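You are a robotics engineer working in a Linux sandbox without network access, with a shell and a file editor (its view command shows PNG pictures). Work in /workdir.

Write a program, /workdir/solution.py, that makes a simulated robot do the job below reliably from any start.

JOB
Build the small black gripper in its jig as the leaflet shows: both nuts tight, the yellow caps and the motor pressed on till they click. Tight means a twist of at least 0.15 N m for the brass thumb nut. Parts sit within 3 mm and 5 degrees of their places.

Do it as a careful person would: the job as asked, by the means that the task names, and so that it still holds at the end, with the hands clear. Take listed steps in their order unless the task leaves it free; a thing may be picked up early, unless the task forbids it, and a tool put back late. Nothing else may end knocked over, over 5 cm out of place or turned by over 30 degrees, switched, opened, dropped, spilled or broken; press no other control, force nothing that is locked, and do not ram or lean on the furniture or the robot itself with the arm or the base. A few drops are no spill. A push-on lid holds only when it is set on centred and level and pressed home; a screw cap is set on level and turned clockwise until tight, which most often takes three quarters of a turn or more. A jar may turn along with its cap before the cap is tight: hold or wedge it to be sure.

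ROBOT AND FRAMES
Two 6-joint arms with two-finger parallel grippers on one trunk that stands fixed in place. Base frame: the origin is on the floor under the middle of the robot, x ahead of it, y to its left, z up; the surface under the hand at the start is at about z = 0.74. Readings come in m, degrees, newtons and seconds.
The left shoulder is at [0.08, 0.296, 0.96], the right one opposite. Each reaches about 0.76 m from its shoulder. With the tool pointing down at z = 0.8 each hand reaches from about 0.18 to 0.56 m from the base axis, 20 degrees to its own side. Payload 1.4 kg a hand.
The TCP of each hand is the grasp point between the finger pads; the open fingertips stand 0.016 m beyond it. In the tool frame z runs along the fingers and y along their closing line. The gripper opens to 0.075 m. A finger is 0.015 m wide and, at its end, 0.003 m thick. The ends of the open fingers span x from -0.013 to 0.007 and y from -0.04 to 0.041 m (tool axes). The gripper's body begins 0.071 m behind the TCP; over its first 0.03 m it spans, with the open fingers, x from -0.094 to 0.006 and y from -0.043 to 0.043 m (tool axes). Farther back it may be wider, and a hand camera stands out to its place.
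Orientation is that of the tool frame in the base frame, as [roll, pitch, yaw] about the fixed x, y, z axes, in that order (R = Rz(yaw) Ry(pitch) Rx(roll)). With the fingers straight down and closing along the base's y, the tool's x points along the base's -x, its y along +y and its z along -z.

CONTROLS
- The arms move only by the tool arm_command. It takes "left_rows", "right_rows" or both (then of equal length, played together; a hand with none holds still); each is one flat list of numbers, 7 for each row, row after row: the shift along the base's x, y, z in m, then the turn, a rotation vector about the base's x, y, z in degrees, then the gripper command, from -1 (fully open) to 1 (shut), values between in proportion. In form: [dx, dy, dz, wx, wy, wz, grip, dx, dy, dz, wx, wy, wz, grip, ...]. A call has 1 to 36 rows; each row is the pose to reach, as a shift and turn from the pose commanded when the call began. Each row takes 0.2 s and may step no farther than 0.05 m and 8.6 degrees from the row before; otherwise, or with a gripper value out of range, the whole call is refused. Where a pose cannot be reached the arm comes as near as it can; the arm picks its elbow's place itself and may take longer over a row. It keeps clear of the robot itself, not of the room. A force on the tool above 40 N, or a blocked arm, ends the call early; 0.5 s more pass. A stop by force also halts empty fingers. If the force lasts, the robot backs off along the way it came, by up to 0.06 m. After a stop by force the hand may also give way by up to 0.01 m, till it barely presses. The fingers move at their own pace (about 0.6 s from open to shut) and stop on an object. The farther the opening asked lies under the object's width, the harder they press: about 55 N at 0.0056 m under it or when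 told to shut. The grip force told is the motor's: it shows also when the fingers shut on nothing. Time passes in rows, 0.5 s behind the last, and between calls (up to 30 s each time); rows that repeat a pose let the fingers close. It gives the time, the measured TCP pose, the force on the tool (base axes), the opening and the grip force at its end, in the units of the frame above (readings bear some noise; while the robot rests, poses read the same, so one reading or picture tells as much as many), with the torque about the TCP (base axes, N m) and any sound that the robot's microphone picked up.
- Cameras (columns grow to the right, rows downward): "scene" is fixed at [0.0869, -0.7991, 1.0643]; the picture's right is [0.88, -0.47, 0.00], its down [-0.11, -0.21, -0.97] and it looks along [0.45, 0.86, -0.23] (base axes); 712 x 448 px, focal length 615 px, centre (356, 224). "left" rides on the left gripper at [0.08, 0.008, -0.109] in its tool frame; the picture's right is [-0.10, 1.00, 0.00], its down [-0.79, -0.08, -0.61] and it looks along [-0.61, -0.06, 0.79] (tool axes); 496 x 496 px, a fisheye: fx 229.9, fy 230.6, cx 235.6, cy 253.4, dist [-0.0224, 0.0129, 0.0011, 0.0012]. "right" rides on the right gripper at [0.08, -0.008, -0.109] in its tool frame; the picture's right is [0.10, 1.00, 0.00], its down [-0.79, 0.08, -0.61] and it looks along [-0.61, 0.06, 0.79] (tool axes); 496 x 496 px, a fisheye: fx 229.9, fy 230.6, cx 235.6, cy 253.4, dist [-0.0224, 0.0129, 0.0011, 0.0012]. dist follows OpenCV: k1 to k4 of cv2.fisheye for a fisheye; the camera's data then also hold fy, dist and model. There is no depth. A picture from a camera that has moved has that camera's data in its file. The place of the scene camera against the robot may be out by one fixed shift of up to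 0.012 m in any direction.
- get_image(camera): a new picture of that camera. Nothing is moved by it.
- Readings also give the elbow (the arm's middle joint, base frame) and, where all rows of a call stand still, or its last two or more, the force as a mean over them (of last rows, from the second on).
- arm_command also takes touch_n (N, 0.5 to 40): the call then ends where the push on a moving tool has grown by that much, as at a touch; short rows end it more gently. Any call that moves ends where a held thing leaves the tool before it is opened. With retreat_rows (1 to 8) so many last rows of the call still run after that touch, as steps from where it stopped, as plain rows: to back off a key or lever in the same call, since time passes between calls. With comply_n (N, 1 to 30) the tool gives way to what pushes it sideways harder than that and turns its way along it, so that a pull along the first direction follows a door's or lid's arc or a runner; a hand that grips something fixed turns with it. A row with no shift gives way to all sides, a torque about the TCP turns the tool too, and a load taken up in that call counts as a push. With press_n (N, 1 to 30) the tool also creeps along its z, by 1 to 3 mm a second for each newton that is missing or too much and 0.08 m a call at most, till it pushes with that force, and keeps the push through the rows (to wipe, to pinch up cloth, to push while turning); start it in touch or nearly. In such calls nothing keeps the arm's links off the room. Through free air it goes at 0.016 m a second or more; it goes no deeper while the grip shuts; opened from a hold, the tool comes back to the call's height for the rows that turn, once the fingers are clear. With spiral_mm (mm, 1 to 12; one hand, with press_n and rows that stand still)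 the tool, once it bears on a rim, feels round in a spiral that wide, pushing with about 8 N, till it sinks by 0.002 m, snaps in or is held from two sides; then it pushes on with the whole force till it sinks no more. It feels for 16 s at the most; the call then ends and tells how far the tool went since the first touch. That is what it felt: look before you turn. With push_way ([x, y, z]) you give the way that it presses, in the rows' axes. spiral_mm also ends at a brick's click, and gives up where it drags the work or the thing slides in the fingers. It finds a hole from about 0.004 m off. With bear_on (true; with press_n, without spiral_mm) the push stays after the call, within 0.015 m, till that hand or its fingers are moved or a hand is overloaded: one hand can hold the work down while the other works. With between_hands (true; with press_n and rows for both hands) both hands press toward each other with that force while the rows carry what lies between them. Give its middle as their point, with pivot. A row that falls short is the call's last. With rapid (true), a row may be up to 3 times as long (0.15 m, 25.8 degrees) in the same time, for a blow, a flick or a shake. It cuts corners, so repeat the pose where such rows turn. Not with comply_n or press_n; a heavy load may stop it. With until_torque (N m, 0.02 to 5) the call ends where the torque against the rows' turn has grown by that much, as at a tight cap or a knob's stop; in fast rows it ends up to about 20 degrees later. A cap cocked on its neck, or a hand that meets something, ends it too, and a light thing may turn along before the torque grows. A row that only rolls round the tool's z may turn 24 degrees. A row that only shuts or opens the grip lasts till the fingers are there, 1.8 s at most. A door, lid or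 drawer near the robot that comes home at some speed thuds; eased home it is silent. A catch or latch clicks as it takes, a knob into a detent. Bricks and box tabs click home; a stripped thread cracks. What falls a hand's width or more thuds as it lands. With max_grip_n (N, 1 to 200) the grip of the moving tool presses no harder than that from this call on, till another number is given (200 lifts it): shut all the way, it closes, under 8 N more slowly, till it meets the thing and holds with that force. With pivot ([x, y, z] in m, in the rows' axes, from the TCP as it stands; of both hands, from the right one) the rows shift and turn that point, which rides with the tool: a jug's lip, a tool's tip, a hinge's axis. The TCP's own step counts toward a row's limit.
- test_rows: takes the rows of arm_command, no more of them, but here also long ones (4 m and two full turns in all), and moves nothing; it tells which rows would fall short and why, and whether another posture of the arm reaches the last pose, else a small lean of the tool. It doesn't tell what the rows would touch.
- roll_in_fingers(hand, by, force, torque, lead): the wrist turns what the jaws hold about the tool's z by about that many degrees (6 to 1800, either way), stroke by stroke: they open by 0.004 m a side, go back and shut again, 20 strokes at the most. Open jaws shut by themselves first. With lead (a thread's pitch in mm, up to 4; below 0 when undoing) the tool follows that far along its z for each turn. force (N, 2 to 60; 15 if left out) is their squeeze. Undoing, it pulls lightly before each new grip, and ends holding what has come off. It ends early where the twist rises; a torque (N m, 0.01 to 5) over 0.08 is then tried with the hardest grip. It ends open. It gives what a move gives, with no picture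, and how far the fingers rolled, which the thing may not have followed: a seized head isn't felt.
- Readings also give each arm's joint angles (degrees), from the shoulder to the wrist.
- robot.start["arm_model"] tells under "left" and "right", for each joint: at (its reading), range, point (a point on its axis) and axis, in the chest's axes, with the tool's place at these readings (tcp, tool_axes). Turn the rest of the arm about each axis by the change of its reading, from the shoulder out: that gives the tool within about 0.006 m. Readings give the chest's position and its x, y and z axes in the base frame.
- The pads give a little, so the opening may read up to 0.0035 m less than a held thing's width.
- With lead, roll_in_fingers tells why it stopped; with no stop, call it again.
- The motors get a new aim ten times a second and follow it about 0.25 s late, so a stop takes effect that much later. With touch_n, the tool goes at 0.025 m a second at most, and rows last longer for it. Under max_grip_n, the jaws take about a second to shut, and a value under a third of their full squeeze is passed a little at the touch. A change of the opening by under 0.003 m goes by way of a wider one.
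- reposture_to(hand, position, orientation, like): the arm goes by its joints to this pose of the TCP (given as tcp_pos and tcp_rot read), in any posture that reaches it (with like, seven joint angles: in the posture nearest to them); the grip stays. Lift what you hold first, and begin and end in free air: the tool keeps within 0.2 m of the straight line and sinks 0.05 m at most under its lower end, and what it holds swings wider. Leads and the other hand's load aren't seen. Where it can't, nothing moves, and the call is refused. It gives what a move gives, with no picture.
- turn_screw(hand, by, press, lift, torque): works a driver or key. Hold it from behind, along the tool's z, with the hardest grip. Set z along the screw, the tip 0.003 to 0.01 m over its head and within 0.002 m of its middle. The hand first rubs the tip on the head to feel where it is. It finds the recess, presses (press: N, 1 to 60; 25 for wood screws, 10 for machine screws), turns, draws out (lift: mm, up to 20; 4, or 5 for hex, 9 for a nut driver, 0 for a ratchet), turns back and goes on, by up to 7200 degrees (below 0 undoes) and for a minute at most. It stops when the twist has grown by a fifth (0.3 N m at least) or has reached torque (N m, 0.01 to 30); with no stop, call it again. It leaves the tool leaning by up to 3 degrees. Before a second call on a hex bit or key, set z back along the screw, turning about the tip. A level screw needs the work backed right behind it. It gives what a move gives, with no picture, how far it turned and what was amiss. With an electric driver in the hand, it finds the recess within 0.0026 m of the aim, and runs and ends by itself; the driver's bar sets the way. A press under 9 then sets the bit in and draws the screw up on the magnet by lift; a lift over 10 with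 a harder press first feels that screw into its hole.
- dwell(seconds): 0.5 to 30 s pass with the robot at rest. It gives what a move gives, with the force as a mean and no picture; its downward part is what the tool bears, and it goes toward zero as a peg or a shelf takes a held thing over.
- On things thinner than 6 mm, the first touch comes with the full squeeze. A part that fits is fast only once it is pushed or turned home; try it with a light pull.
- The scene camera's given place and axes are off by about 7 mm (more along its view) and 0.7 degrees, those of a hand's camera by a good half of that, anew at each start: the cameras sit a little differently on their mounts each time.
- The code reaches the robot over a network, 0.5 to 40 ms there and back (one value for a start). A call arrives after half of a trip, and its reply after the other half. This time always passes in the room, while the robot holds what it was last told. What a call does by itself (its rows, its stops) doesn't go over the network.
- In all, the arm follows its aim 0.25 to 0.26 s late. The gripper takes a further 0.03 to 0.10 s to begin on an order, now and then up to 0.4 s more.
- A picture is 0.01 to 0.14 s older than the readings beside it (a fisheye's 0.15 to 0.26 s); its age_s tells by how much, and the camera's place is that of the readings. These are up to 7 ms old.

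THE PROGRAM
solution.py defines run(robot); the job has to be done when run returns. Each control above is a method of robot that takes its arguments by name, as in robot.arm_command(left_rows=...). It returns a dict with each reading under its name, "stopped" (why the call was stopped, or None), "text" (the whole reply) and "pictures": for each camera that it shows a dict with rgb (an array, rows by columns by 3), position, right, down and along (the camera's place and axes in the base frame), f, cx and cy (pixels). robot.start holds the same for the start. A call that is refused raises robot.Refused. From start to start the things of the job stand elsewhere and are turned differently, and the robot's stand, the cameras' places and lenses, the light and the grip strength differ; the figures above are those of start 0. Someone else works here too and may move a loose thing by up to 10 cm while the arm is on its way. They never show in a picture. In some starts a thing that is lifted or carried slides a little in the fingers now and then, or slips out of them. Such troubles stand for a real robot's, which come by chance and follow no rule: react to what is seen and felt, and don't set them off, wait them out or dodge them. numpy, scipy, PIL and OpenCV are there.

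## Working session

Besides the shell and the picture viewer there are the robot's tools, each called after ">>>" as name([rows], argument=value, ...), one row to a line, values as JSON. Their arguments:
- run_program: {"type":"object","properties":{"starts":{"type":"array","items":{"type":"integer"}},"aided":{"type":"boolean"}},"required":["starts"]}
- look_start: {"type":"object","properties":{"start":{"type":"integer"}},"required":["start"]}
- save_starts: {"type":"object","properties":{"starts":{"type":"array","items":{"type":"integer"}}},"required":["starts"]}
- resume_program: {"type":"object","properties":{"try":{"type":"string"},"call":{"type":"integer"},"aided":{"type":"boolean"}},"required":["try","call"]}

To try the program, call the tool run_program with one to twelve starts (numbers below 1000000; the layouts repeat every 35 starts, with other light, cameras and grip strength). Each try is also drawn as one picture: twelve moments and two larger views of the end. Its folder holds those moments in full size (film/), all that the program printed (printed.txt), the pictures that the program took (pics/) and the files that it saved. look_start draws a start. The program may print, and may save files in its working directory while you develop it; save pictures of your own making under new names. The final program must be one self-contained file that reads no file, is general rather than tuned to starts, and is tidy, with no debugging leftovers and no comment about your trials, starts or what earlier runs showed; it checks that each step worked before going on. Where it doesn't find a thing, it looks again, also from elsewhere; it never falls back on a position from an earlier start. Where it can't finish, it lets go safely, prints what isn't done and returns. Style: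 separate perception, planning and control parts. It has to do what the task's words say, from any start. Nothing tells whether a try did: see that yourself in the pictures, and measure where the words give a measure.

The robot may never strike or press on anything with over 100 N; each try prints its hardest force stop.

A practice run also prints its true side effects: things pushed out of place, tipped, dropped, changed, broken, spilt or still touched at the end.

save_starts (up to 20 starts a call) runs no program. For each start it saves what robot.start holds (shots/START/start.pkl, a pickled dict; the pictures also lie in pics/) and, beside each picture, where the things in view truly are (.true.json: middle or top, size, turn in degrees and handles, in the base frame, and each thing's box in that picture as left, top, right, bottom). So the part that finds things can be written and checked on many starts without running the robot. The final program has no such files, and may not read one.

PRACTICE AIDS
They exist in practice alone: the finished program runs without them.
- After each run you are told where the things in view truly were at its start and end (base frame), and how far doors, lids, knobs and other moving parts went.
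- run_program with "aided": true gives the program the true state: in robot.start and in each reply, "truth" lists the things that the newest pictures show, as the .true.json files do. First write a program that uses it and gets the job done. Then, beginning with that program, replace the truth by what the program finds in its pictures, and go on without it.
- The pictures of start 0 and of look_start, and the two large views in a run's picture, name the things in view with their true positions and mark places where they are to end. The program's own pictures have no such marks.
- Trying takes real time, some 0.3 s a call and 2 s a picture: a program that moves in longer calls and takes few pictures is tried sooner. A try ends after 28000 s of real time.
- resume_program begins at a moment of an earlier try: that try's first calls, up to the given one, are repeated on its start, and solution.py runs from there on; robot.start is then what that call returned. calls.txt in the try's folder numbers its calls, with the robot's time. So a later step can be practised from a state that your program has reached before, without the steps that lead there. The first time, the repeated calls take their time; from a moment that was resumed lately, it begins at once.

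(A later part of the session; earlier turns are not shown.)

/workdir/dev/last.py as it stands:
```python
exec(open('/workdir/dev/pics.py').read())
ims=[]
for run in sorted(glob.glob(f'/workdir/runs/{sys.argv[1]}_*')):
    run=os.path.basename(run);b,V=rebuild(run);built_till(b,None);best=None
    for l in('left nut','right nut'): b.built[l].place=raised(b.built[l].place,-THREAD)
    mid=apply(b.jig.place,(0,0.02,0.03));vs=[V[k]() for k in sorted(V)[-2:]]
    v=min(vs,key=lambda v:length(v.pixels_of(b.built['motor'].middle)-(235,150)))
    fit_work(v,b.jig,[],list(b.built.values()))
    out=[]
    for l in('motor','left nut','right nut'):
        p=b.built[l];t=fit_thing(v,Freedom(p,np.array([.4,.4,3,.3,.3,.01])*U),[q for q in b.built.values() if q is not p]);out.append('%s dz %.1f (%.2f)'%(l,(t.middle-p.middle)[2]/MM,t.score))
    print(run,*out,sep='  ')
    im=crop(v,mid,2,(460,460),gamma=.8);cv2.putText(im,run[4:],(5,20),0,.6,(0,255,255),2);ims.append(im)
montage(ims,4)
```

View /tmp/a.png

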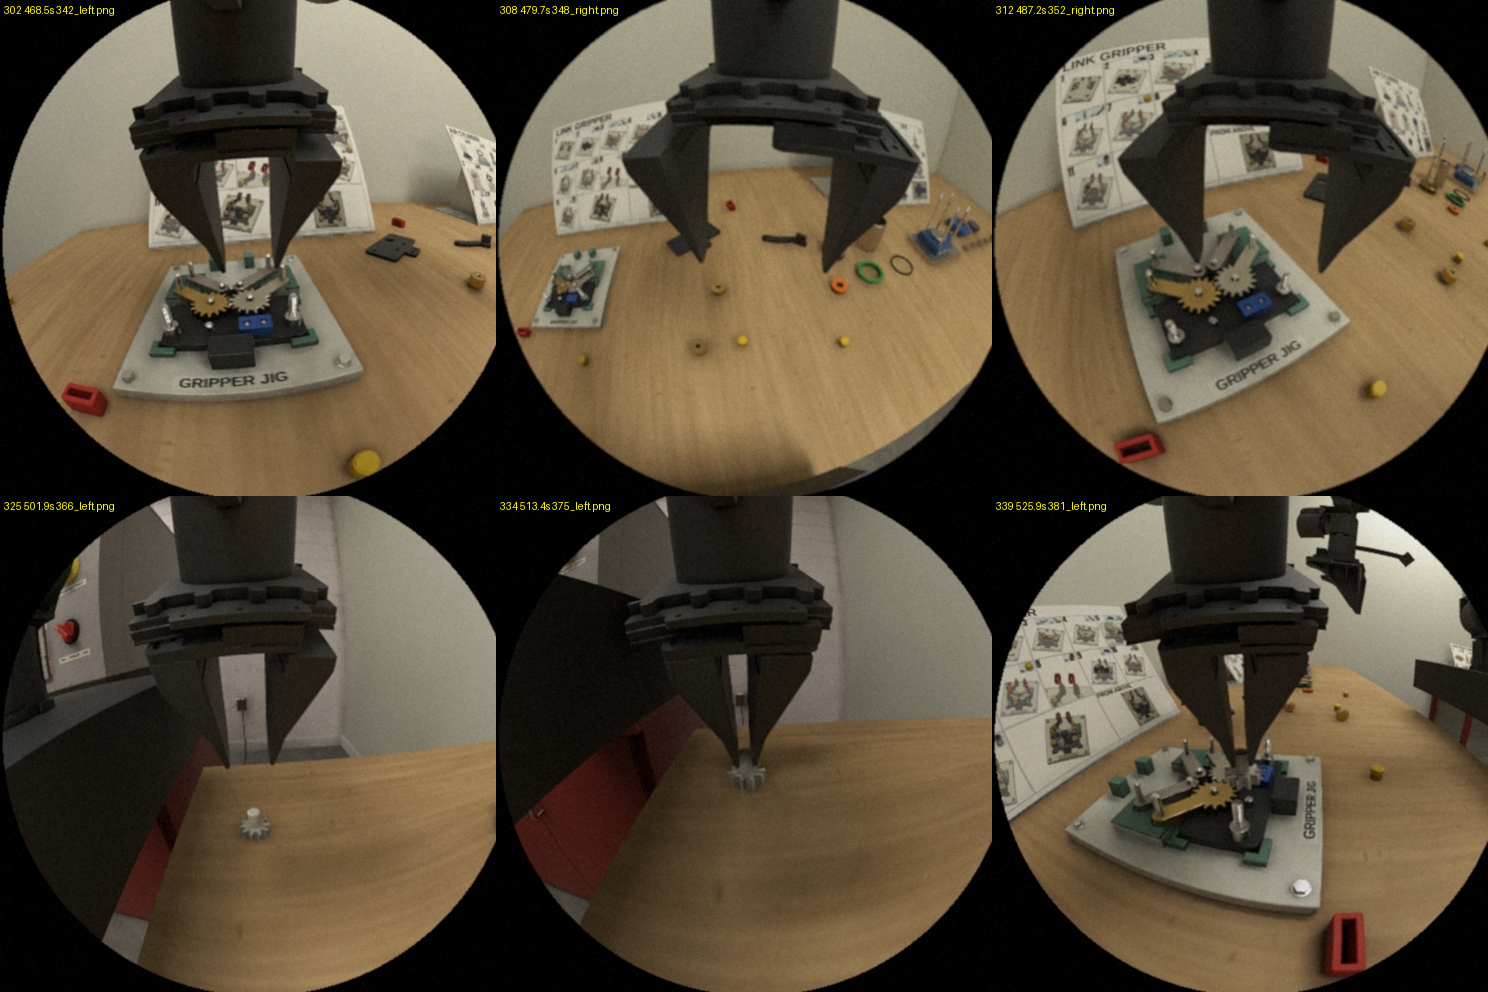

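>>> run_program(starts=[97,98,90,258,105,106,107,108,109,110,112,114], aided=false)

```text
start 97: the program ran to its end; ended at 1826 s after 1108 calls; force stops 0; side effects: none; picture: runs/038_start97/film.png
truly, at the start (base frame, m): gripper body middle [0.366, 0.228, 0.757], turned 170.0 degrees; brass gear link middle [0.595, 0.195, 0.752], turned 119.0 degrees; idler link middle [0.357, 0.514, 0.752], turned 13.0 degrees; left gripper finger middle [0.454, 0.419, 0.753], turned 109.0 degrees; finger pad middle [0.381, 0.327, 0.748], turned -162.0 degrees; steel gear link middle [0.439, -0.175, 0.752], turned 164.0 degrees; idler link middle [0.253, -0.285, 0.752], turned 139.0 degrees; right gripper finger middle [0.454, -0.329, 0.753], turned 19.0 degrees; finger pad middle [0.28, -0.001, 0.748], turned 40.0 degrees; drive pinion middle [0.539, 0.314, 0.751], turned -45.0 degrees; gear sensor middle [0.507, 0.265, 0.744], turned -118.0 degrees; gripper cover middle [0.56, -0.143, 0.743], turned 50.0 degrees; pin cap middle [0.633, 0.433, 0.746], turned -118.0 degrees; pin cap middle [0.48, 0.513, 0.746], turned -128.0 degrees; brass thumb nut middle [0.237, -0.154, 0.748], turned 107.0 degrees; pin cap middle [0.434, -0.105, 0.746], turned -41.0 degrees
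truly, at the end (base frame, m): gripper body middle [0.466, 0.035, 0.767], turned -91.0 degrees; brass gear link middle [0.49, 0.063, 0.77], turned 49.0 degrees; idler link middle [0.518, 0.059, 0.77], turned 50.0 degrees; left gripper finger middle [0.545, 0.07, 0.779], turned -89.0 degrees; finger pad middle [0.575, 0.056, 0.782], turned -90.0 degrees; steel gear link middle [0.489, 0.007, 0.77], turned -50.0 degrees; idler link middle [0.517, 0.011, 0.77], turned -51.0 degrees; right gripper finger middle [0.544, 0.0, 0.779], turned -90.0 degrees; finger pad middle [0.574, 0.014, 0.782], turned -91.0 degrees; gripper cover middle [0.476, 0.035, 0.77], turned -91.0 degrees; pin cap middle [0.506, -0.014, 0.781], turned -148.0 degrees; pin cap middle [0.531, 0.075, 0.781], turned 163.0 degrees; brass thumb nut middle [0.451, -0.01, 0.781], turned 4.0 degrees; pin cap middle [0.507, 0.083, 0.781], turned -89.0 degrees; pin cap middle [0.53, -0.006, 0.781], turned -66.0 degrees; brass thumb nut middle [0.452, 0.082, 0.781], turned -67.0 degrees
right idler link: the part lies otherwise than it did
left finger: the part slipped out of the fingers
left finger: the part slipped out of the fingers
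cover: the part slipped out of the fingers
The gripper is built.

start 98: the program ran to its end; ended at 1633 s after 997 calls; force stops 0; side effects: none; picture: runs/038_start98/film.png
truly, at the start (base frame, m): gripper body middle [0.471, 0.252, 0.757], turned -16.0 degrees; brass gear link middle [0.322, 0.093, 0.752], turned -4.0 degrees; idler link middle [0.446, 0.467, 0.752], turned 57.0 degrees; left gripper finger middle [0.732, 0.382, 0.753], turned 156.0 degrees; finger pad middle [0.333, 0.189, 0.748], turned -139.0 degrees; steel gear link middle [0.455, -0.262, 0.752], turned 81.0 degrees; idler link middle [0.568, -0.327, 0.752], turned 84.0 degrees; right gripper finger middle [0.491, -0.371, 0.753], turned -77.0 degrees; finger pad middle [0.489, -0.141, 0.748], turned -59.0 degrees; drive pinion middle [0.522, 0.423, 0.751], turned 158.0 degrees; gear sensor middle [0.276, 0.234, 0.744], turned 114.0 degrees; gripper cover middle [0.406, -0.142, 0.743], turned -73.0 degrees; pin cap middle [0.592, 0.522, 0.746], turned -85.0 degrees; pin cap middle [0.38, 0.082, 0.746], turned -172.0 degrees; brass thumb nut middle [0.376, -0.247, 0.748], turned -43.0 degrees; pin cap middle [0.299, -0.296, 0.746], turned -69.0 degrees
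truly, at the end (base frame, m): gripper body middle [0.467, 0.035, 0.767], turned -91.0 degrees; brass gear link middle [0.49, 0.063, 0.77], turned 49.0 degrees; idler link middle [0.517, 0.01, 0.77], turned -50.0 degrees; left gripper finger middle [0.545, 0.069, 0.779], turned -90.0 degrees; finger pad middle [0.574, 0.055, 0.782], turned -90.0 degrees; steel gear link middle [0.489, 0.006, 0.77], turned -50.0 degrees; idler link middle [0.518, 0.058, 0.77], turned 49.0 degrees; right gripper finger middle [0.544, -0.001, 0.779], turned -91.0 degrees; finger pad middle [0.573, 0.013, 0.782], turned -89.0 degrees; gripper cover middle [0.476, 0.035, 0.77], turned -91.0 degrees; pin cap middle [0.507, 0.083, 0.781], turned -136.0 degrees; pin cap middle [0.531, 0.074, 0.781], turned 137.0 degrees; brass thumb nut middle [0.453, 0.081, 0.781], turned -64.0 degrees; pin cap middle [0.531, -0.006, 0.781], turned 21.0 degrees; pin cap middle [0.507, -0.014, 0.781], turned 165.0 degrees; brass thumb nut middle [0.451, -0.011, 0.781], turned 7.0 degrees
The gripper is built.

start 90: the program ran to its end; ended at 1736 s after 1051 calls; force stops 0; side effects: none; picture: runs/038_start90/film.png
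truly, at the start (base frame, m): gripper body middle [0.526, 0.086, 0.757], turned 8.0 degrees; brass gear link middle [0.339, 0.376, 0.752], turned -139.0 degrees; idler link middle [0.381, 0.13, 0.752], turned -104.0 degrees; left gripper finger middle [0.693, 0.291, 0.753], turned -70.0 degrees; finger pad middle [0.396, -0.061, 0.748], turned 6.0 degrees; steel gear link middle [0.359, -0.148, 0.752], turned -79.0 degrees; idler link middle [0.63, -0.4, 0.752], turned 87.0 degrees; right gripper finger middle [0.429, -0.308, 0.753], turned -51.0 degrees; finger pad middle [0.674, -0.461, 0.748], turned -153.0 degrees; drive pinion middle [0.546, 0.353, 0.751], turned 58.0 degrees; gear sensor middle [0.623, 0.184, 0.744], turned 105.0 degrees; gripper cover middle [0.569, -0.285, 0.743], turned 23.0 degrees; pin cap middle [0.386, 0.29, 0.746], turned -147.0 degrees; pin cap middle [0.644, 0.053, 0.746], turned -69.0 degrees; brass thumb nut middle [0.521, -0.453, 0.748], turned 43.0 degrees; pin cap middle [0.564, -0.473, 0.746], turned -113.0 degrees
truly, at the end (base frame, m): gripper body middle [0.516, -0.065, 0.767], turned -91.0 degrees; brass gear link middle [0.54, -0.037, 0.77], turned 49.0 degrees; idler link middle [0.567, -0.041, 0.77], turned 50.0 degrees; left gripper finger middle [0.594, -0.031, 0.779], turned -91.0 degrees; finger pad middle [0.624, -0.045, 0.782], turned -89.0 degrees; steel gear link middle [0.539, -0.093, 0.77], turned -51.0 degrees; idler link middle [0.567, -0.089, 0.77], turned -50.0 degrees; right gripper finger middle [0.594, -0.1, 0.779], turned -89.0 degrees; finger pad middle [0.623, -0.086, 0.782], turned -90.0 degrees; drive pinion middle [0.504, -0.048, 0.769], turned -22.0 degrees; gripper cover middle [0.526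, -0.065, 0.77], turned -90.0 degrees; pin cap middle [0.581, -0.105, 0.781], turned -156.0 degrees; pin cap middle [0.556, -0.114, 0.781], turned 159.0 degrees; brass thumb nut middle [0.502, -0.018, 0.781], turned 14.0 degrees; pin cap middle [0.557, -0.017, 0.781], turned -104.0 degrees; pin cap middle [0.581, -0.025, 0.781], turned 50.0 degrees
left gear link: the part lies otherwise than it did
The gripper is built.

start 258: the program ran to its end; ended at 1582 s after 960 calls; force stops 0; side effects: none; picture: runs/038_start258/film.png
truly, at the start (base frame, m): gripper body middle [0.645, 0.162, 0.757], turned -72.0 degrees; brass gear link middle [0.509, 0.299, 0.752], turned 71.0 degrees; idler link middle [0.397, 0.444, 0.752], turned -43.0 degrees; left gripper finger middle [0.543, 0.437, 0.753], turned 23.0 degrees; finger pad middle [0.332, 0.364, 0.748], turned 38.0 degrees; steel gear link middle [0.562, -0.3, 0.752], turned 33.0 degrees; idler link middle [0.486, -0.432, 0.752], turned -17.0 degrees; right gripper finger middle [0.67, -0.165, 0.753], turned -11.0 degrees; finger pad middle [0.738, -0.336, 0.748], turned -22.0 degrees; drive pinion middle [0.437, 0.116, 0.751], turned -69.0 degrees; gear sensor middle [0.373, 0.042, 0.744], turned -109.0 degrees; gripper cover middle [0.542, -0.19, 0.743], turned -90.0 degrees; pin cap middle [0.493, 0.129, 0.746], turned 170.0 degrees; pin cap middle [0.462, 0.448, 0.746], turned 47.0 degrees; brass thumb nut middle [0.347, -0.124, 0.748], turned -176.0 degrees; pin cap middle [0.321, -0.273, 0.746], turned -156.0 degrees
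truly, at the end (base frame, m): gripper body middle [0.516, -0.015, 0.767], turned -91.0 degrees; brass gear link middle [0.54, 0.012, 0.77], turned 50.0 degrees; idler link middle [0.567, -0.04, 0.77], turned -50.0 degrees; left gripper finger middle [0.594, 0.019, 0.779], turned -90.0 degrees; finger pad middle [0.624, 0.005, 0.782], turned 91.0 degrees; steel gear link middle [0.539, -0.044, 0.77], turned -50.0 degrees; idler link middle [0.567, 0.008, 0.77], turned 50.0 degrees; right gripper finger middle [0.594, -0.05, 0.779], turned -89.0 degrees; finger pad middle [0.623, -0.036, 0.782], turned 90.0 degrees; drive pinion middle [0.504, 0.001, 0.769], turned -128.0 degrees; gripper cover middle [0.526, -0.015, 0.77], turned -91.0 degrees; pin cap middle [0.581, 0.024, 0.781], turned 125.0 degrees; pin cap middle [0.557, 0.033, 0.781], turned -2.0 degrees; brass thumb nut middle [0.502, 0.031, 0.781], turned -156.0 degrees; pin cap middle [0.556, -0.064, 0.781], turned 136.0 degrees; pin cap middle [0.581, -0.056, 0.781], turned -100.0 degrees
left idler cap: the part lies otherwise than it did
The gripper is built.

start 105: the program ran to its end; ended at 1678 s after 1003 calls; force stops 0; side effects: none; picture: runs/038_start105/film.png
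truly, at the start (base frame, m): gripper body middle [0.536, 0.123, 0.758], turned 13.0 degrees; brass gear link middle [0.484, 0.366, 0.752], turned -152.0 degrees; idler link middle [0.516, 0.219, 0.752], turned 177.0 degrees; left gripper finger middle [0.291, 0.037, 0.753], turned 92.0 degrees; finger pad middle [0.569, 0.315, 0.748], turned 148.0 degrees; steel gear link middle [0.56, -0.334, 0.752], turned 36.0 degrees; idler link middle [0.427, -0.251, 0.752], turned 6.0 degrees; right gripper finger middle [0.429, -0.172, 0.753], turned -69.0 degrees; finger pad middle [0.529, -0.176, 0.748], turned 38.0 degrees; drive pinion middle [0.348, 0.14, 0.751], turned 93.0 degrees; gear sensor middle [0.355, 0.1, 0.744], turned 176.0 degrees; gripper cover middle [0.298, -0.115, 0.743], turned 46.0 degrees; pin cap middle [0.365, 0.329, 0.746], turned 79.0 degrees; pin cap middle [0.53, 0.29, 0.746], turned -152.0 degrees; brass thumb nut middle [0.439, -0.344, 0.748], turned 112.0 degrees; pin cap middle [0.584, -0.16, 0.746], turned -115.0 degrees
truly, at the end (base frame, m): gripper body middle [0.467, -0.014, 0.767], turned -91.0 degrees; brass gear link middle [0.49, 0.013, 0.77], turned 49.0 degrees; idler link middle [0.517, -0.039, 0.77], turned -50.0 degrees; left gripper finger middle [0.544, 0.019, 0.779], turned -92.0 degrees; finger pad middle [0.574, 0.004, 0.782], turned 89.0 degrees; steel gear link middle [0.49, -0.043, 0.77], turned -50.0 degrees; idler link middle [0.518, 0.009, 0.77], turned 49.0 degrees; right gripper finger middle [0.544, -0.05, 0.779], turned -90.0 degrees; finger pad middle [0.574, -0.036, 0.782], turned 91.0 degrees; drive pinion middle [0.454, 0.002, 0.769], turned 55.0 degrees; gripper cover middle [0.476, -0.014, 0.77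], turned -90.0 degrees; pin cap middle [0.508, 0.033, 0.781], turned 26.0 degrees; pin cap middle [0.532, 0.025, 0.781], turned 135.0 degrees; brass thumb nut middle [0.452, 0.032, 0.781], turned 88.0 degrees; pin cap middle [0.507, -0.063, 0.781], turned -125.0 degrees; pin cap middle [0.531, -0.055, 0.781], turned 170.0 degrees
right gear link: the part slipped out of the fingers
The gripper is built.

start 106: the program ran to its end; ended at 1669 s after 991 calls; force stops 0; side effects: none; picture: runs/038_start106/film.png
truly, at the start (base frame, m): gripper body middle [0.429, 0.178, 0.757], turned -89.0 degrees; brass gear link middle [0.353, 0.04, 0.752], turned -56.0 degrees; idler link middle [0.543, 0.133, 0.752], turned 121.0 degrees; left gripper finger middle [0.625, 0.186, 0.753], turned 169.0 degrees; finger pad middle [0.491, 0.291, 0.748], turned 34.0 degrees; steel gear link middle [0.342, -0.191, 0.752], turned 155.0 degrees; idler link middle [0.334, -0.435, 0.752], turned 91.0 degrees; right gripper finger middle [0.541, -0.442, 0.753], turned 151.0 degrees; finger pad middle [0.525, -0.246, 0.748], turned 47.0 degrees; drive pinion middle [0.235, 0.437, 0.751], turned 161.0 degrees; gear sensor middle [0.591, 0.34, 0.744], turned 37.0 degrees; gripper cover middle [0.257, -0.298, 0.743], turned -172.0 degrees; pin cap middle [0.349, 0.331, 0.746], turned 60.0 degrees; pin cap middle [0.543, 0.292, 0.746], turned 39.0 degrees; brass thumb nut middle [0.432, -0.182, 0.748], turned 58.0 degrees; pin cap middle [0.457, -0.375, 0.746], turned 79.0 degrees
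truly, at the end (base frame, m): gripper body middle [0.467, -0.015, 0.767], turned -91.0 degrees; brass gear link middle [0.49, 0.013, 0.77], turned 49.0 degrees; idler link middle [0.517, -0.039, 0.77], turned -50.0 degrees; left gripper finger middle [0.544, 0.019, 0.779], turned -90.0 degrees; finger pad middle [0.574, 0.005, 0.782], turned 90.0 degrees; steel gear link middle [0.489, -0.043, 0.77], turned -51.0 degrees; idler link middle [0.518, 0.009, 0.77], turned 49.0 degrees; right gripper finger middle [0.544, -0.05, 0.779], turned -90.0 degrees; finger pad middle [0.574, -0.036, 0.782], turned 90.0 degrees; drive pinion middle [0.454, 0.002, 0.769], turned 15.0 degrees; gripper cover middle [0.476, -0.015, 0.77], turned -91.0 degrees; pin cap middle [0.506, -0.064, 0.781], turned -30.0 degrees; pin cap middle [0.532, 0.024, 0.781], turned -33.0 degrees; brass thumb nut middle [0.453, 0.032, 0.781], turned 32.0 degrees; pin cap middle [0.531, -0.056, 0.781], turned 87.0 degrees; pin cap middle [0.508, 0.033, 0.781], turned -116.0 degrees
The gripper is built.

start 107: the program ran to its end; ended at 1598 s after 974 calls; force stops 0; side effects: none; picture: runs/038_start107/film.png
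truly, at the start (base frame, m): gripper body middle [0.595, 0.289, 0.757], turned -128.0 degrees; brass gear link middle [0.381, 0.348, 0.752], turned -3.0 degrees; idler link middle [0.45, 0.569, 0.752], turned -166.0 degrees; left gripper finger middle [0.66, 0.492, 0.753], turned 36.0 degrees; finger pad middle [0.3, 0.158, 0.748], turned 165.0 degrees; steel gear link middle [0.5, -0.196, 0.752], turned 56.0 degrees; idler link middle [0.393, -0.034, 0.752], turned 29.0 degrees; right gripper finger middle [0.49, -0.082, 0.753], turned -93.0 degrees; finger pad middle [0.602, -0.095, 0.748], turned 158.0 degrees; drive pinion middle [0.384, 0.135, 0.751], turned -116.0 degrees; gear sensor middle [0.419, 0.397, 0.744], turned -48.0 degrees; gripper cover middle [0.339, -0.357, 0.743], turned 80.0 degrees; pin cap middle [0.492, 0.488, 0.746], turned 157.0 degrees; pin cap middle [0.262, 0.354, 0.746], turned -153.0 degrees; brass thumb nut middle [0.289, -0.086, 0.748], turned -83.0 degrees; pin cap middle [0.431, -0.14, 0.746], turned -103.0 degrees
truly, at the end (base frame, m): gripper body middle [0.516, 0.085, 0.767], turned -91.0 degrees; brass gear link middle [0.54, 0.113, 0.77], turned 49.0 degrees; idler link middle [0.567, 0.061, 0.77], turned -51.0 degrees; left gripper finger middle [0.594, 0.119, 0.779], turned -91.0 degrees; finger pad middle [0.624, 0.105, 0.782], turned -90.0 degrees; steel gear link middle [0.539, 0.057, 0.77], turned -51.0 degrees; idler link middle [0.567, 0.109, 0.77], turned 50.0 degrees; right gripper finger middle [0.593, 0.05, 0.779], turned -90.0 degrees; finger pad middle [0.623, 0.064, 0.782], turned -90.0 degrees; gripper cover middle [0.526, 0.086, 0.77], turned -91.0 degrees; pin cap middle [0.581, 0.125, 0.781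], turned 108.0 degrees; pin cap middle [0.556, 0.036, 0.781], turned 97.0 degrees; brass thumb nut middle [0.503, 0.132, 0.781], turned -64.0 degrees; pin cap middle [0.58, 0.045, 0.781], turned -74.0 degrees; pin cap middle [0.558, 0.133, 0.781], turned 169.0 degrees; brass thumb nut middle [0.501, 0.04, 0.781], turned 131.0 degrees
The gripper is built.

start 108: the program ran to its end; ended at 1707 s after 1013 calls; force stops 0; side effects: none; picture: runs/038_start108/film.png
truly, at the start (base frame, m): gripper body middle [0.614, 0.124, 0.757], turned -163.0 degrees; brass gear link middle [0.508, 0.383, 0.752], turned 45.0 degrees; idler link middle [0.594, 0.356, 0.752], turned -50.0 degrees; left gripper finger middle [0.366, 0.259, 0.753], turned 171.0 degrees; finger pad middle [0.349, 0.36, 0.748], turned 33.0 degrees; steel gear link middle [0.477, -0.353, 0.752], turned -150.0 degrees; idler link middle [0.262, -0.323, 0.752], turned -36.0 degrees; right gripper finger middle [0.528, -0.255, 0.753], turned 38.0 degrees; finger pad middle [0.616, -0.182, 0.748], turned 154.0 degrees; drive pinion middle [0.475, 0.134, 0.751], turned -9.0 degrees; gear sensor middle [0.36, -0.062, 0.744], turned -123.0 degrees; gripper cover middle [0.336, -0.164, 0.743], turned 133.0 degrees; pin cap middle [0.222, 0.182, 0.746], turned -176.0 degrees; pin cap middle [0.397, 0.329, 0.746], turned 179.0 degrees; brass thumb nut middle [0.605, -0.37, 0.748], turned 98.0 degrees; pin cap middle [0.368, 0.023, 0.746], turned 5.0 degrees
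truly, at the end (base frame, m): gripper body middle [0.466, -0.015, 0.767], turned -91.0 degrees; brass gear link middle [0.49, 0.013, 0.77], turned 49.0 degrees; idler link middle [0.518, 0.009, 0.77], turned 49.0 degrees; left gripper finger middle [0.545, 0.019, 0.779], turned -91.0 degrees; finger pad middle [0.574, 0.004, 0.782], turned 90.0 degrees; steel gear link middle [0.489, -0.043, 0.77], turned -51.0 degrees; idler link middle [0.517, -0.039, 0.77], turned -50.0 degrees; right gripper finger middle [0.544, -0.051, 0.779], turned -91.0 degrees; finger pad middle [0.574, -0.037, 0.782], turned 91.0 degrees; drive pinion middle [0.454, 0.002, 0.769], turned -92.0 degrees; gripper cover middle [0.476, -0.014, 0.77], turned -90.0 degrees; pin cap middle [0.506, -0.064, 0.781], turned 35.0 degrees; pin cap middle [0.532, 0.024, 0.781], turned 109.0 degrees; brass thumb nut middle [0.451, -0.061, 0.781], turned 14.0 degrees; pin cap middle [0.508, 0.033, 0.781], turned -43.0 degrees; pin cap middle [0.531, -0.055, 0.781], turned -166.0 degrees
right idler link: the part lies otherwise than it did
The gripper is built.

start 109: the program ran to its end; ended at 1610 s after 965 calls; force stops 0; side effects: none; picture: runs/038_start109/film.png
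truly, at the start (base frame, m): gripper body middle [0.433, 0.225, 0.757], turned -151.0 degrees; brass gear link middle [0.622, 0.446, 0.752], turned 180.0 degrees; idler link middle [0.585, 0.355, 0.752], turned -45.0 degrees; left gripper finger middle [0.47, 0.423, 0.753], turned 33.0 degrees; finger pad middle [0.583, 0.284, 0.748], turned -112.0 degrees; steel gear link middle [0.521, -0.234, 0.752], turned 158.0 degrees; idler link middle [0.637, -0.276, 0.752], turned 123.0 degrees; right gripper finger middle [0.313, -0.205, 0.753], turned 160.0 degrees; finger pad middle [0.508, -0.09, 0.748], turned -11.0 degrees; drive pinion middle [0.388, 0.366, 0.751], turned 76.0 degrees; gear sensor middle [0.331, 0.462, 0.744], turned 70.0 degrees; gripper cover middle [0.285, -0.067, 0.743], turned -57.0 degrees; pin cap middle [0.286, 0.28, 0.746], turned 142.0 degrees; pin cap middle [0.566, 0.231, 0.746], turned 105.0 degrees; brass thumb nut middle [0.327, 0.11, 0.748], turned -136.0 degrees; pin cap middle [0.449, -0.054, 0.746], turned -109.0 degrees
truly, at the end (base frame, m): gripper body middle [0.467, 0.086, 0.767], turned -90.0 degrees; brass gear link middle [0.49, 0.114, 0.77], turned 50.0 degrees; idler link middle [0.517, 0.11, 0.77], turned 50.0 degrees; left gripper finger middle [0.544, 0.12, 0.779], turned -91.0 degrees; finger pad middle [0.574, 0.106, 0.782], turned -91.0 degrees; steel gear link middle [0.49, 0.058, 0.77], turned -50.0 degrees; idler link middle [0.517, 0.061, 0.77], turned -51.0 degrees; right gripper finger middle [0.544, 0.05, 0.779], turned -91.0 degrees; finger pad middle [0.574, 0.064, 0.782], turned 89.0 degrees; gear sensor middle [0.451, 0.068, 0.762], turned 90.0 degrees; gripper cover middle [0.477, 0.086, 0.77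], turned -90.0 degrees; pin cap middle [0.507, 0.134, 0.781], turned 154.0 degrees; pin cap middle [0.531, 0.126, 0.781], turned 35.0 degrees; brass thumb nut middle [0.452, 0.132, 0.781], turned 58.0 degrees; pin cap middle [0.531, 0.045, 0.781], turned -180.0 degrees; pin cap middle [0.507, 0.037, 0.781], turned -123.0 degrees
The gripper is built.

start 110: the program ran to its end; ended at 1894 s after 1157 calls; force stops 0; side effects: none; picture: runs/038_start110/film.png
truly, at the start (base frame, m): gripper body middle [0.332, 0.081, 0.757], turned 166.0 degrees; brass gear link middle [0.5, 0.453, 0.752], turned -74.0 degrees; idler link middle [0.509, 0.561, 0.752], turned 133.0 degrees; left gripper finger middle [0.634, 0.352, 0.753], turned 82.0 degrees; finger pad middle [0.565, 0.437, 0.748], turned 116.0 degrees; steel gear link middle [0.616, -0.18, 0.752], turned 32.0 degrees; idler link middle [0.366, -0.242, 0.752], turned -92.0 degrees; right gripper finger middle [0.439, -0.12, 0.753], turned -174.0 degrees; finger pad middle [0.664, -0.372, 0.748], turned 60.0 degrees; drive pinion middle [0.303, 0.194, 0.751], turned -57.0 degrees; gear sensor middle [0.58, 0.297, 0.744], turned 10.0 degrees; gripper cover middle [0.574, -0.077, 0.743], turned -4.0 degrees; pin cap middle [0.364, 0.29, 0.746], turned -6.0 degrees; pin cap middle [0.521, 0.314, 0.746], turned -78.0 degrees; brass thumb nut middle [0.412, -0.031, 0.748], turned -162.0 degrees; pin cap middle [0.453, -0.041, 0.746], turned -23.0 degrees
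truly, at the end (base frame, m): gripper body middle [0.517, 0.084, 0.767], turned -90.0 degrees; brass gear link middle [0.54, 0.112, 0.77], turned 50.0 degrees; idler link middle [0.567, 0.06, 0.77], turned -50.0 degrees; left gripper finger middle [0.594, 0.118, 0.779], turned -91.0 degrees; finger pad middle [0.623, 0.104, 0.782], turned 90.0 degrees; steel gear link middle [0.54, 0.056, 0.77], turned -50.0 degrees; idler link middle [0.568, 0.108, 0.77], turned 50.0 degrees; right gripper finger middle [0.594, 0.05, 0.779], turned -89.0 degrees; finger pad middle [0.623, 0.064, 0.782], turned -90.0 degrees; gear sensor middle [0.501, 0.067, 0.762], turned 89.0 degrees; gripper cover middle [0.526, 0.084, 0.77], turned -90.0 degrees; pin cap middle [0.581, 0.044, 0.781], turned -95.0 degrees; pin cap middle [0.557, 0.133, 0.781], turned -126.0 degrees; brass thumb nut middle [0.502, 0.038, 0.781], turned 3.0 degrees; pin cap middle [0.581, 0.124, 0.781], turned -73.0 degrees; pin cap middle [0.557, 0.036, 0.781], turned -97.0 degrees
left finger: the part slipped out of the fingers
left nut: the part slipped out of the fingers
The gripper is built.

start 112: the program ran to its end; ended at 1628 s after 996 calls; force stops 0; side effects: none; picture: runs/038_start112/film.png
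truly, at the start (base frame, m): gripper body middle [0.448, 0.271, 0.758], turned -97.0 degrees; brass gear link middle [0.625, 0.407, 0.752], turned -90.0 degrees; idler link middle [0.424, 0.184, 0.752], turned 171.0 degrees; left gripper finger middle [0.561, 0.55, 0.753], turned 3.0 degrees; finger pad middle [0.358, 0.449, 0.748], turned 132.0 degrees; steel gear link middle [0.372, 0.094, 0.752], turned 103.0 degrees; idler link middle [0.255, -0.06, 0.752], turned 67.0 degrees; right gripper finger middle [0.563, -0.265, 0.753], turned -131.0 degrees; finger pad middle [0.375, -0.066, 0.748], turned 1.0 degrees; drive pinion middle [0.354, 0.395, 0.751], turned -66.0 degrees; gear sensor middle [0.63, 0.137, 0.744], turned -136.0 degrees; gripper cover middle [0.439, -0.239, 0.743], turned -91.0 degrees; pin cap middle [0.292, 0.386, 0.746], turned 14.0 degrees; pin cap middle [0.294, 0.202, 0.746], turned 166.0 degrees; brass thumb nut middle [0.437, -0.092, 0.748], turned -121.0 degrees; pin cap middle [0.336, -0.228, 0.746], turned -110.0 degrees
truly, at the end (base frame, m): gripper body middle [0.466, 0.085, 0.767], turned -91.0 degrees; brass gear link middle [0.49, 0.114, 0.77], turned 50.0 degrees; idler link middle [0.517, 0.061, 0.77], turned -50.0 degrees; left gripper finger middle [0.544, 0.12, 0.779], turned -90.0 degrees; finger pad middle [0.575, 0.063, 0.782], turned 88.0 degrees; steel gear link middle [0.49, 0.057, 0.77], turned -50.0 degrees; idler link middle [0.517, 0.109, 0.77], turned 50.0 degrees; right gripper finger middle [0.544, 0.05, 0.779], turned -91.0 degrees; finger pad middle [0.574, 0.106, 0.782], turned 90.0 degrees; gear sensor middle [0.451, 0.068, 0.762], turned -91.0 degrees; gripper cover middle [0.476, 0.086, 0.77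], turned -90.0 degrees; pin cap middle [0.531, 0.045, 0.781], turned -153.0 degrees; pin cap middle [0.531, 0.125, 0.781], turned -163.0 degrees; brass thumb nut middle [0.452, 0.132, 0.781], turned 113.0 degrees; pin cap middle [0.507, 0.037, 0.781], turned -118.0 degrees; pin cap middle [0.507, 0.134, 0.781], turned 8.0 degrees
The gripper is built.

start 114: the program ran to its end; ended at 1657 s after 1008 calls; force stops 0; side effects: none; picture: runs/038_start114/film.png
truly, at the start (base frame, m): gripper body middle [0.481, 0.32, 0.757], turned 179.0 degrees; brass gear link middle [0.367, 0.104, 0.752], turned -39.0 degrees; idler link middle [0.592, 0.03, 0.752], turned 71.0 degrees; left gripper finger middle [0.614, 0.155, 0.753], turned -178.0 degrees; finger pad middle [0.479, 0.043, 0.748], turned 152.0 degrees; steel gear link middle [0.531, -0.399, 0.752], turned 105.0 degrees; idler link middle [0.564, -0.567, 0.752], turned 7.0 degrees; right gripper finger middle [0.405, -0.291, 0.753], turned 28.0 degrees; finger pad middle [0.473, -0.509, 0.748], turned 23.0 degrees; drive pinion middle [0.34, -0.02, 0.751], turned -23.0 degrees; gear sensor middle [0.434, -0.026, 0.744], turned -151.0 degrees; gripper cover middle [0.608, -0.291, 0.743], turned -21.0 degrees; pin cap middle [0.363, -0.063, 0.746], turned 179.0 degrees; pin cap middle [0.363, 0.184, 0.746], turned -148.0 degrees; brass thumb nut middle [0.391, -0.138, 0.748], turned -131.0 degrees; pin cap middle [0.356, -0.451, 0.746], turned 51.0 degrees
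truly, at the end (base frame, m): gripper body middle [0.516, -0.115, 0.767], turned -91.0 degrees; brass gear link middle [0.54, -0.087, 0.77], turned 49.0 degrees; idler link middle [0.567, -0.14, 0.77], turned -50.0 degrees; left gripper finger middle [0.594, -0.081, 0.779], turned -90.0 degrees; finger pad middle [0.624, -0.095, 0.782], turned 91.0 degrees; steel gear link middle [0.539, -0.143, 0.77], turned -50.0 degrees; idler link middle [0.568, -0.092, 0.77], turned 49.0 degrees; right gripper finger middle [0.594, -0.151, 0.779], turned -91.0 degrees; finger pad middle [0.624, -0.137, 0.782], turned 91.0 degrees; drive pinion middle [0.503, -0.099, 0.769], turned -17.0 degrees; gripper cover middle [0.526, -0.116, 0.77], turned -91.0 degrees; pin cap middle [0.581, -0.156, 0.781], turned 168.0 degrees; pin cap middle [0.581, -0.076, 0.781], turned -159.0 degrees; brass thumb nut middle [0.502, -0.069, 0.781], turned 177.0 degrees; pin cap middle [0.556, -0.164, 0.781], turned 42.0 degrees; pin cap middle [0.557, -0.067, 0.781], turned 168.0 degrees
cover: the part lies otherwise than it did
The gripper is built.
```

```bash
cd /workdir && cp -r src old/src_038 && cp solution.py old/solution_038.py && cmp solution.py runs/038_start114/solution.py && echo same; python dev/last.py 038; python dev/lint.py; grep -nE "DEBUG|SAVE|open\(|# dev|truth|pickle" solution.py; head -40 solution.py
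```

```text
same
038_start105  motor dz 0.8 (0.66)  left nut dz 0.6 (0.57)  right nut dz 0.3 (0.72)
038_start106  motor dz 0.4 (0.76)  left nut dz 0.2 (0.65)  right nut dz 0.3 (0.79)
038_start107  motor dz -3.8 (0.47)  left nut dz 0.4 (0.82)  right nut dz -1.4 (0.58)
038_start108  motor dz 0.6 (0.73)  left nut dz 0.6 (0.73)  right nut dz -0.1 (0.78)
038_start109  motor dz -2.4 (0.48)  left nut dz -0.8 (0.86)  right nut dz -1.4 (0.75)
038_start110  motor dz -2.0 (0.55)  left nut dz 0.6 (0.83)  right nut dz -0.1 (0.74)
038_start112  motor dz -3.0 (0.53)  left nut dz -0.9 (0.75)  right nut dz -1.4 (0.74)
038_start114  motor dz -0.1 (0.72)  left nut dz 0.1 (0.56)  right nut dz -0.6 (0.84)
038_start258  motor dz 0.5 (0.74)  left nut dz -0.1 (0.50)  right nut dz -0.4 (0.77)
038_start90  motor dz 0.6 (0.68)  left nut dz 0.5 (0.63)  right nut dz -0.1 (0.79)
038_start97  motor dz -1.0 (0.48)  left nut dz -1.0 (0.90)  right nut dz -0.9 (0.76)
038_start98  motor dz -1.4 (0.45)  left nut dz 1.2 (0.79)  right nut dz -1.3 (0.72)
"""Builds the link gripper in its jig, step by step as the leaflet shows.

The file has five parts: geometry, models of the things, perception, planning and control.
Poses are 4 x 4 matrices in metres. The things' drawings are in millimetres, in the jig's
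axes: x to the right, y towards the gripper's finger tips, z up.
"""
import collections
import contextlib
import functools
import itertools

import cv2
import numpy as np
from scipy import ndimage
from scipy.spatial import ConvexHull, cKDTree
from scipy.spatial.transform import Rotation

# ======================================================================================
# Geometry
# ======================================================================================

MM = 0.001
DEG = np.pi / 180
UP = np.array([0.0, 0.0, 1.0])
HANDS = ("left", "right")
OTHER = {"left": "right", "right": "left"}
OUTWARD = {"left": 1.0, "right": -1.0}


def rot_x(angle):
    c, s = np.cos(angle), np.sin(angle)
    return np.array([[1, 0, 0], [0, c, -s], [0, s, c]])


def rot_y(angle):
    c, s = np.cos(angle), np.sin(angle)
    return np.array([[c, 0, s], [0, 1, 0], [-s, 0, c]])


def rot_z(angle):
```

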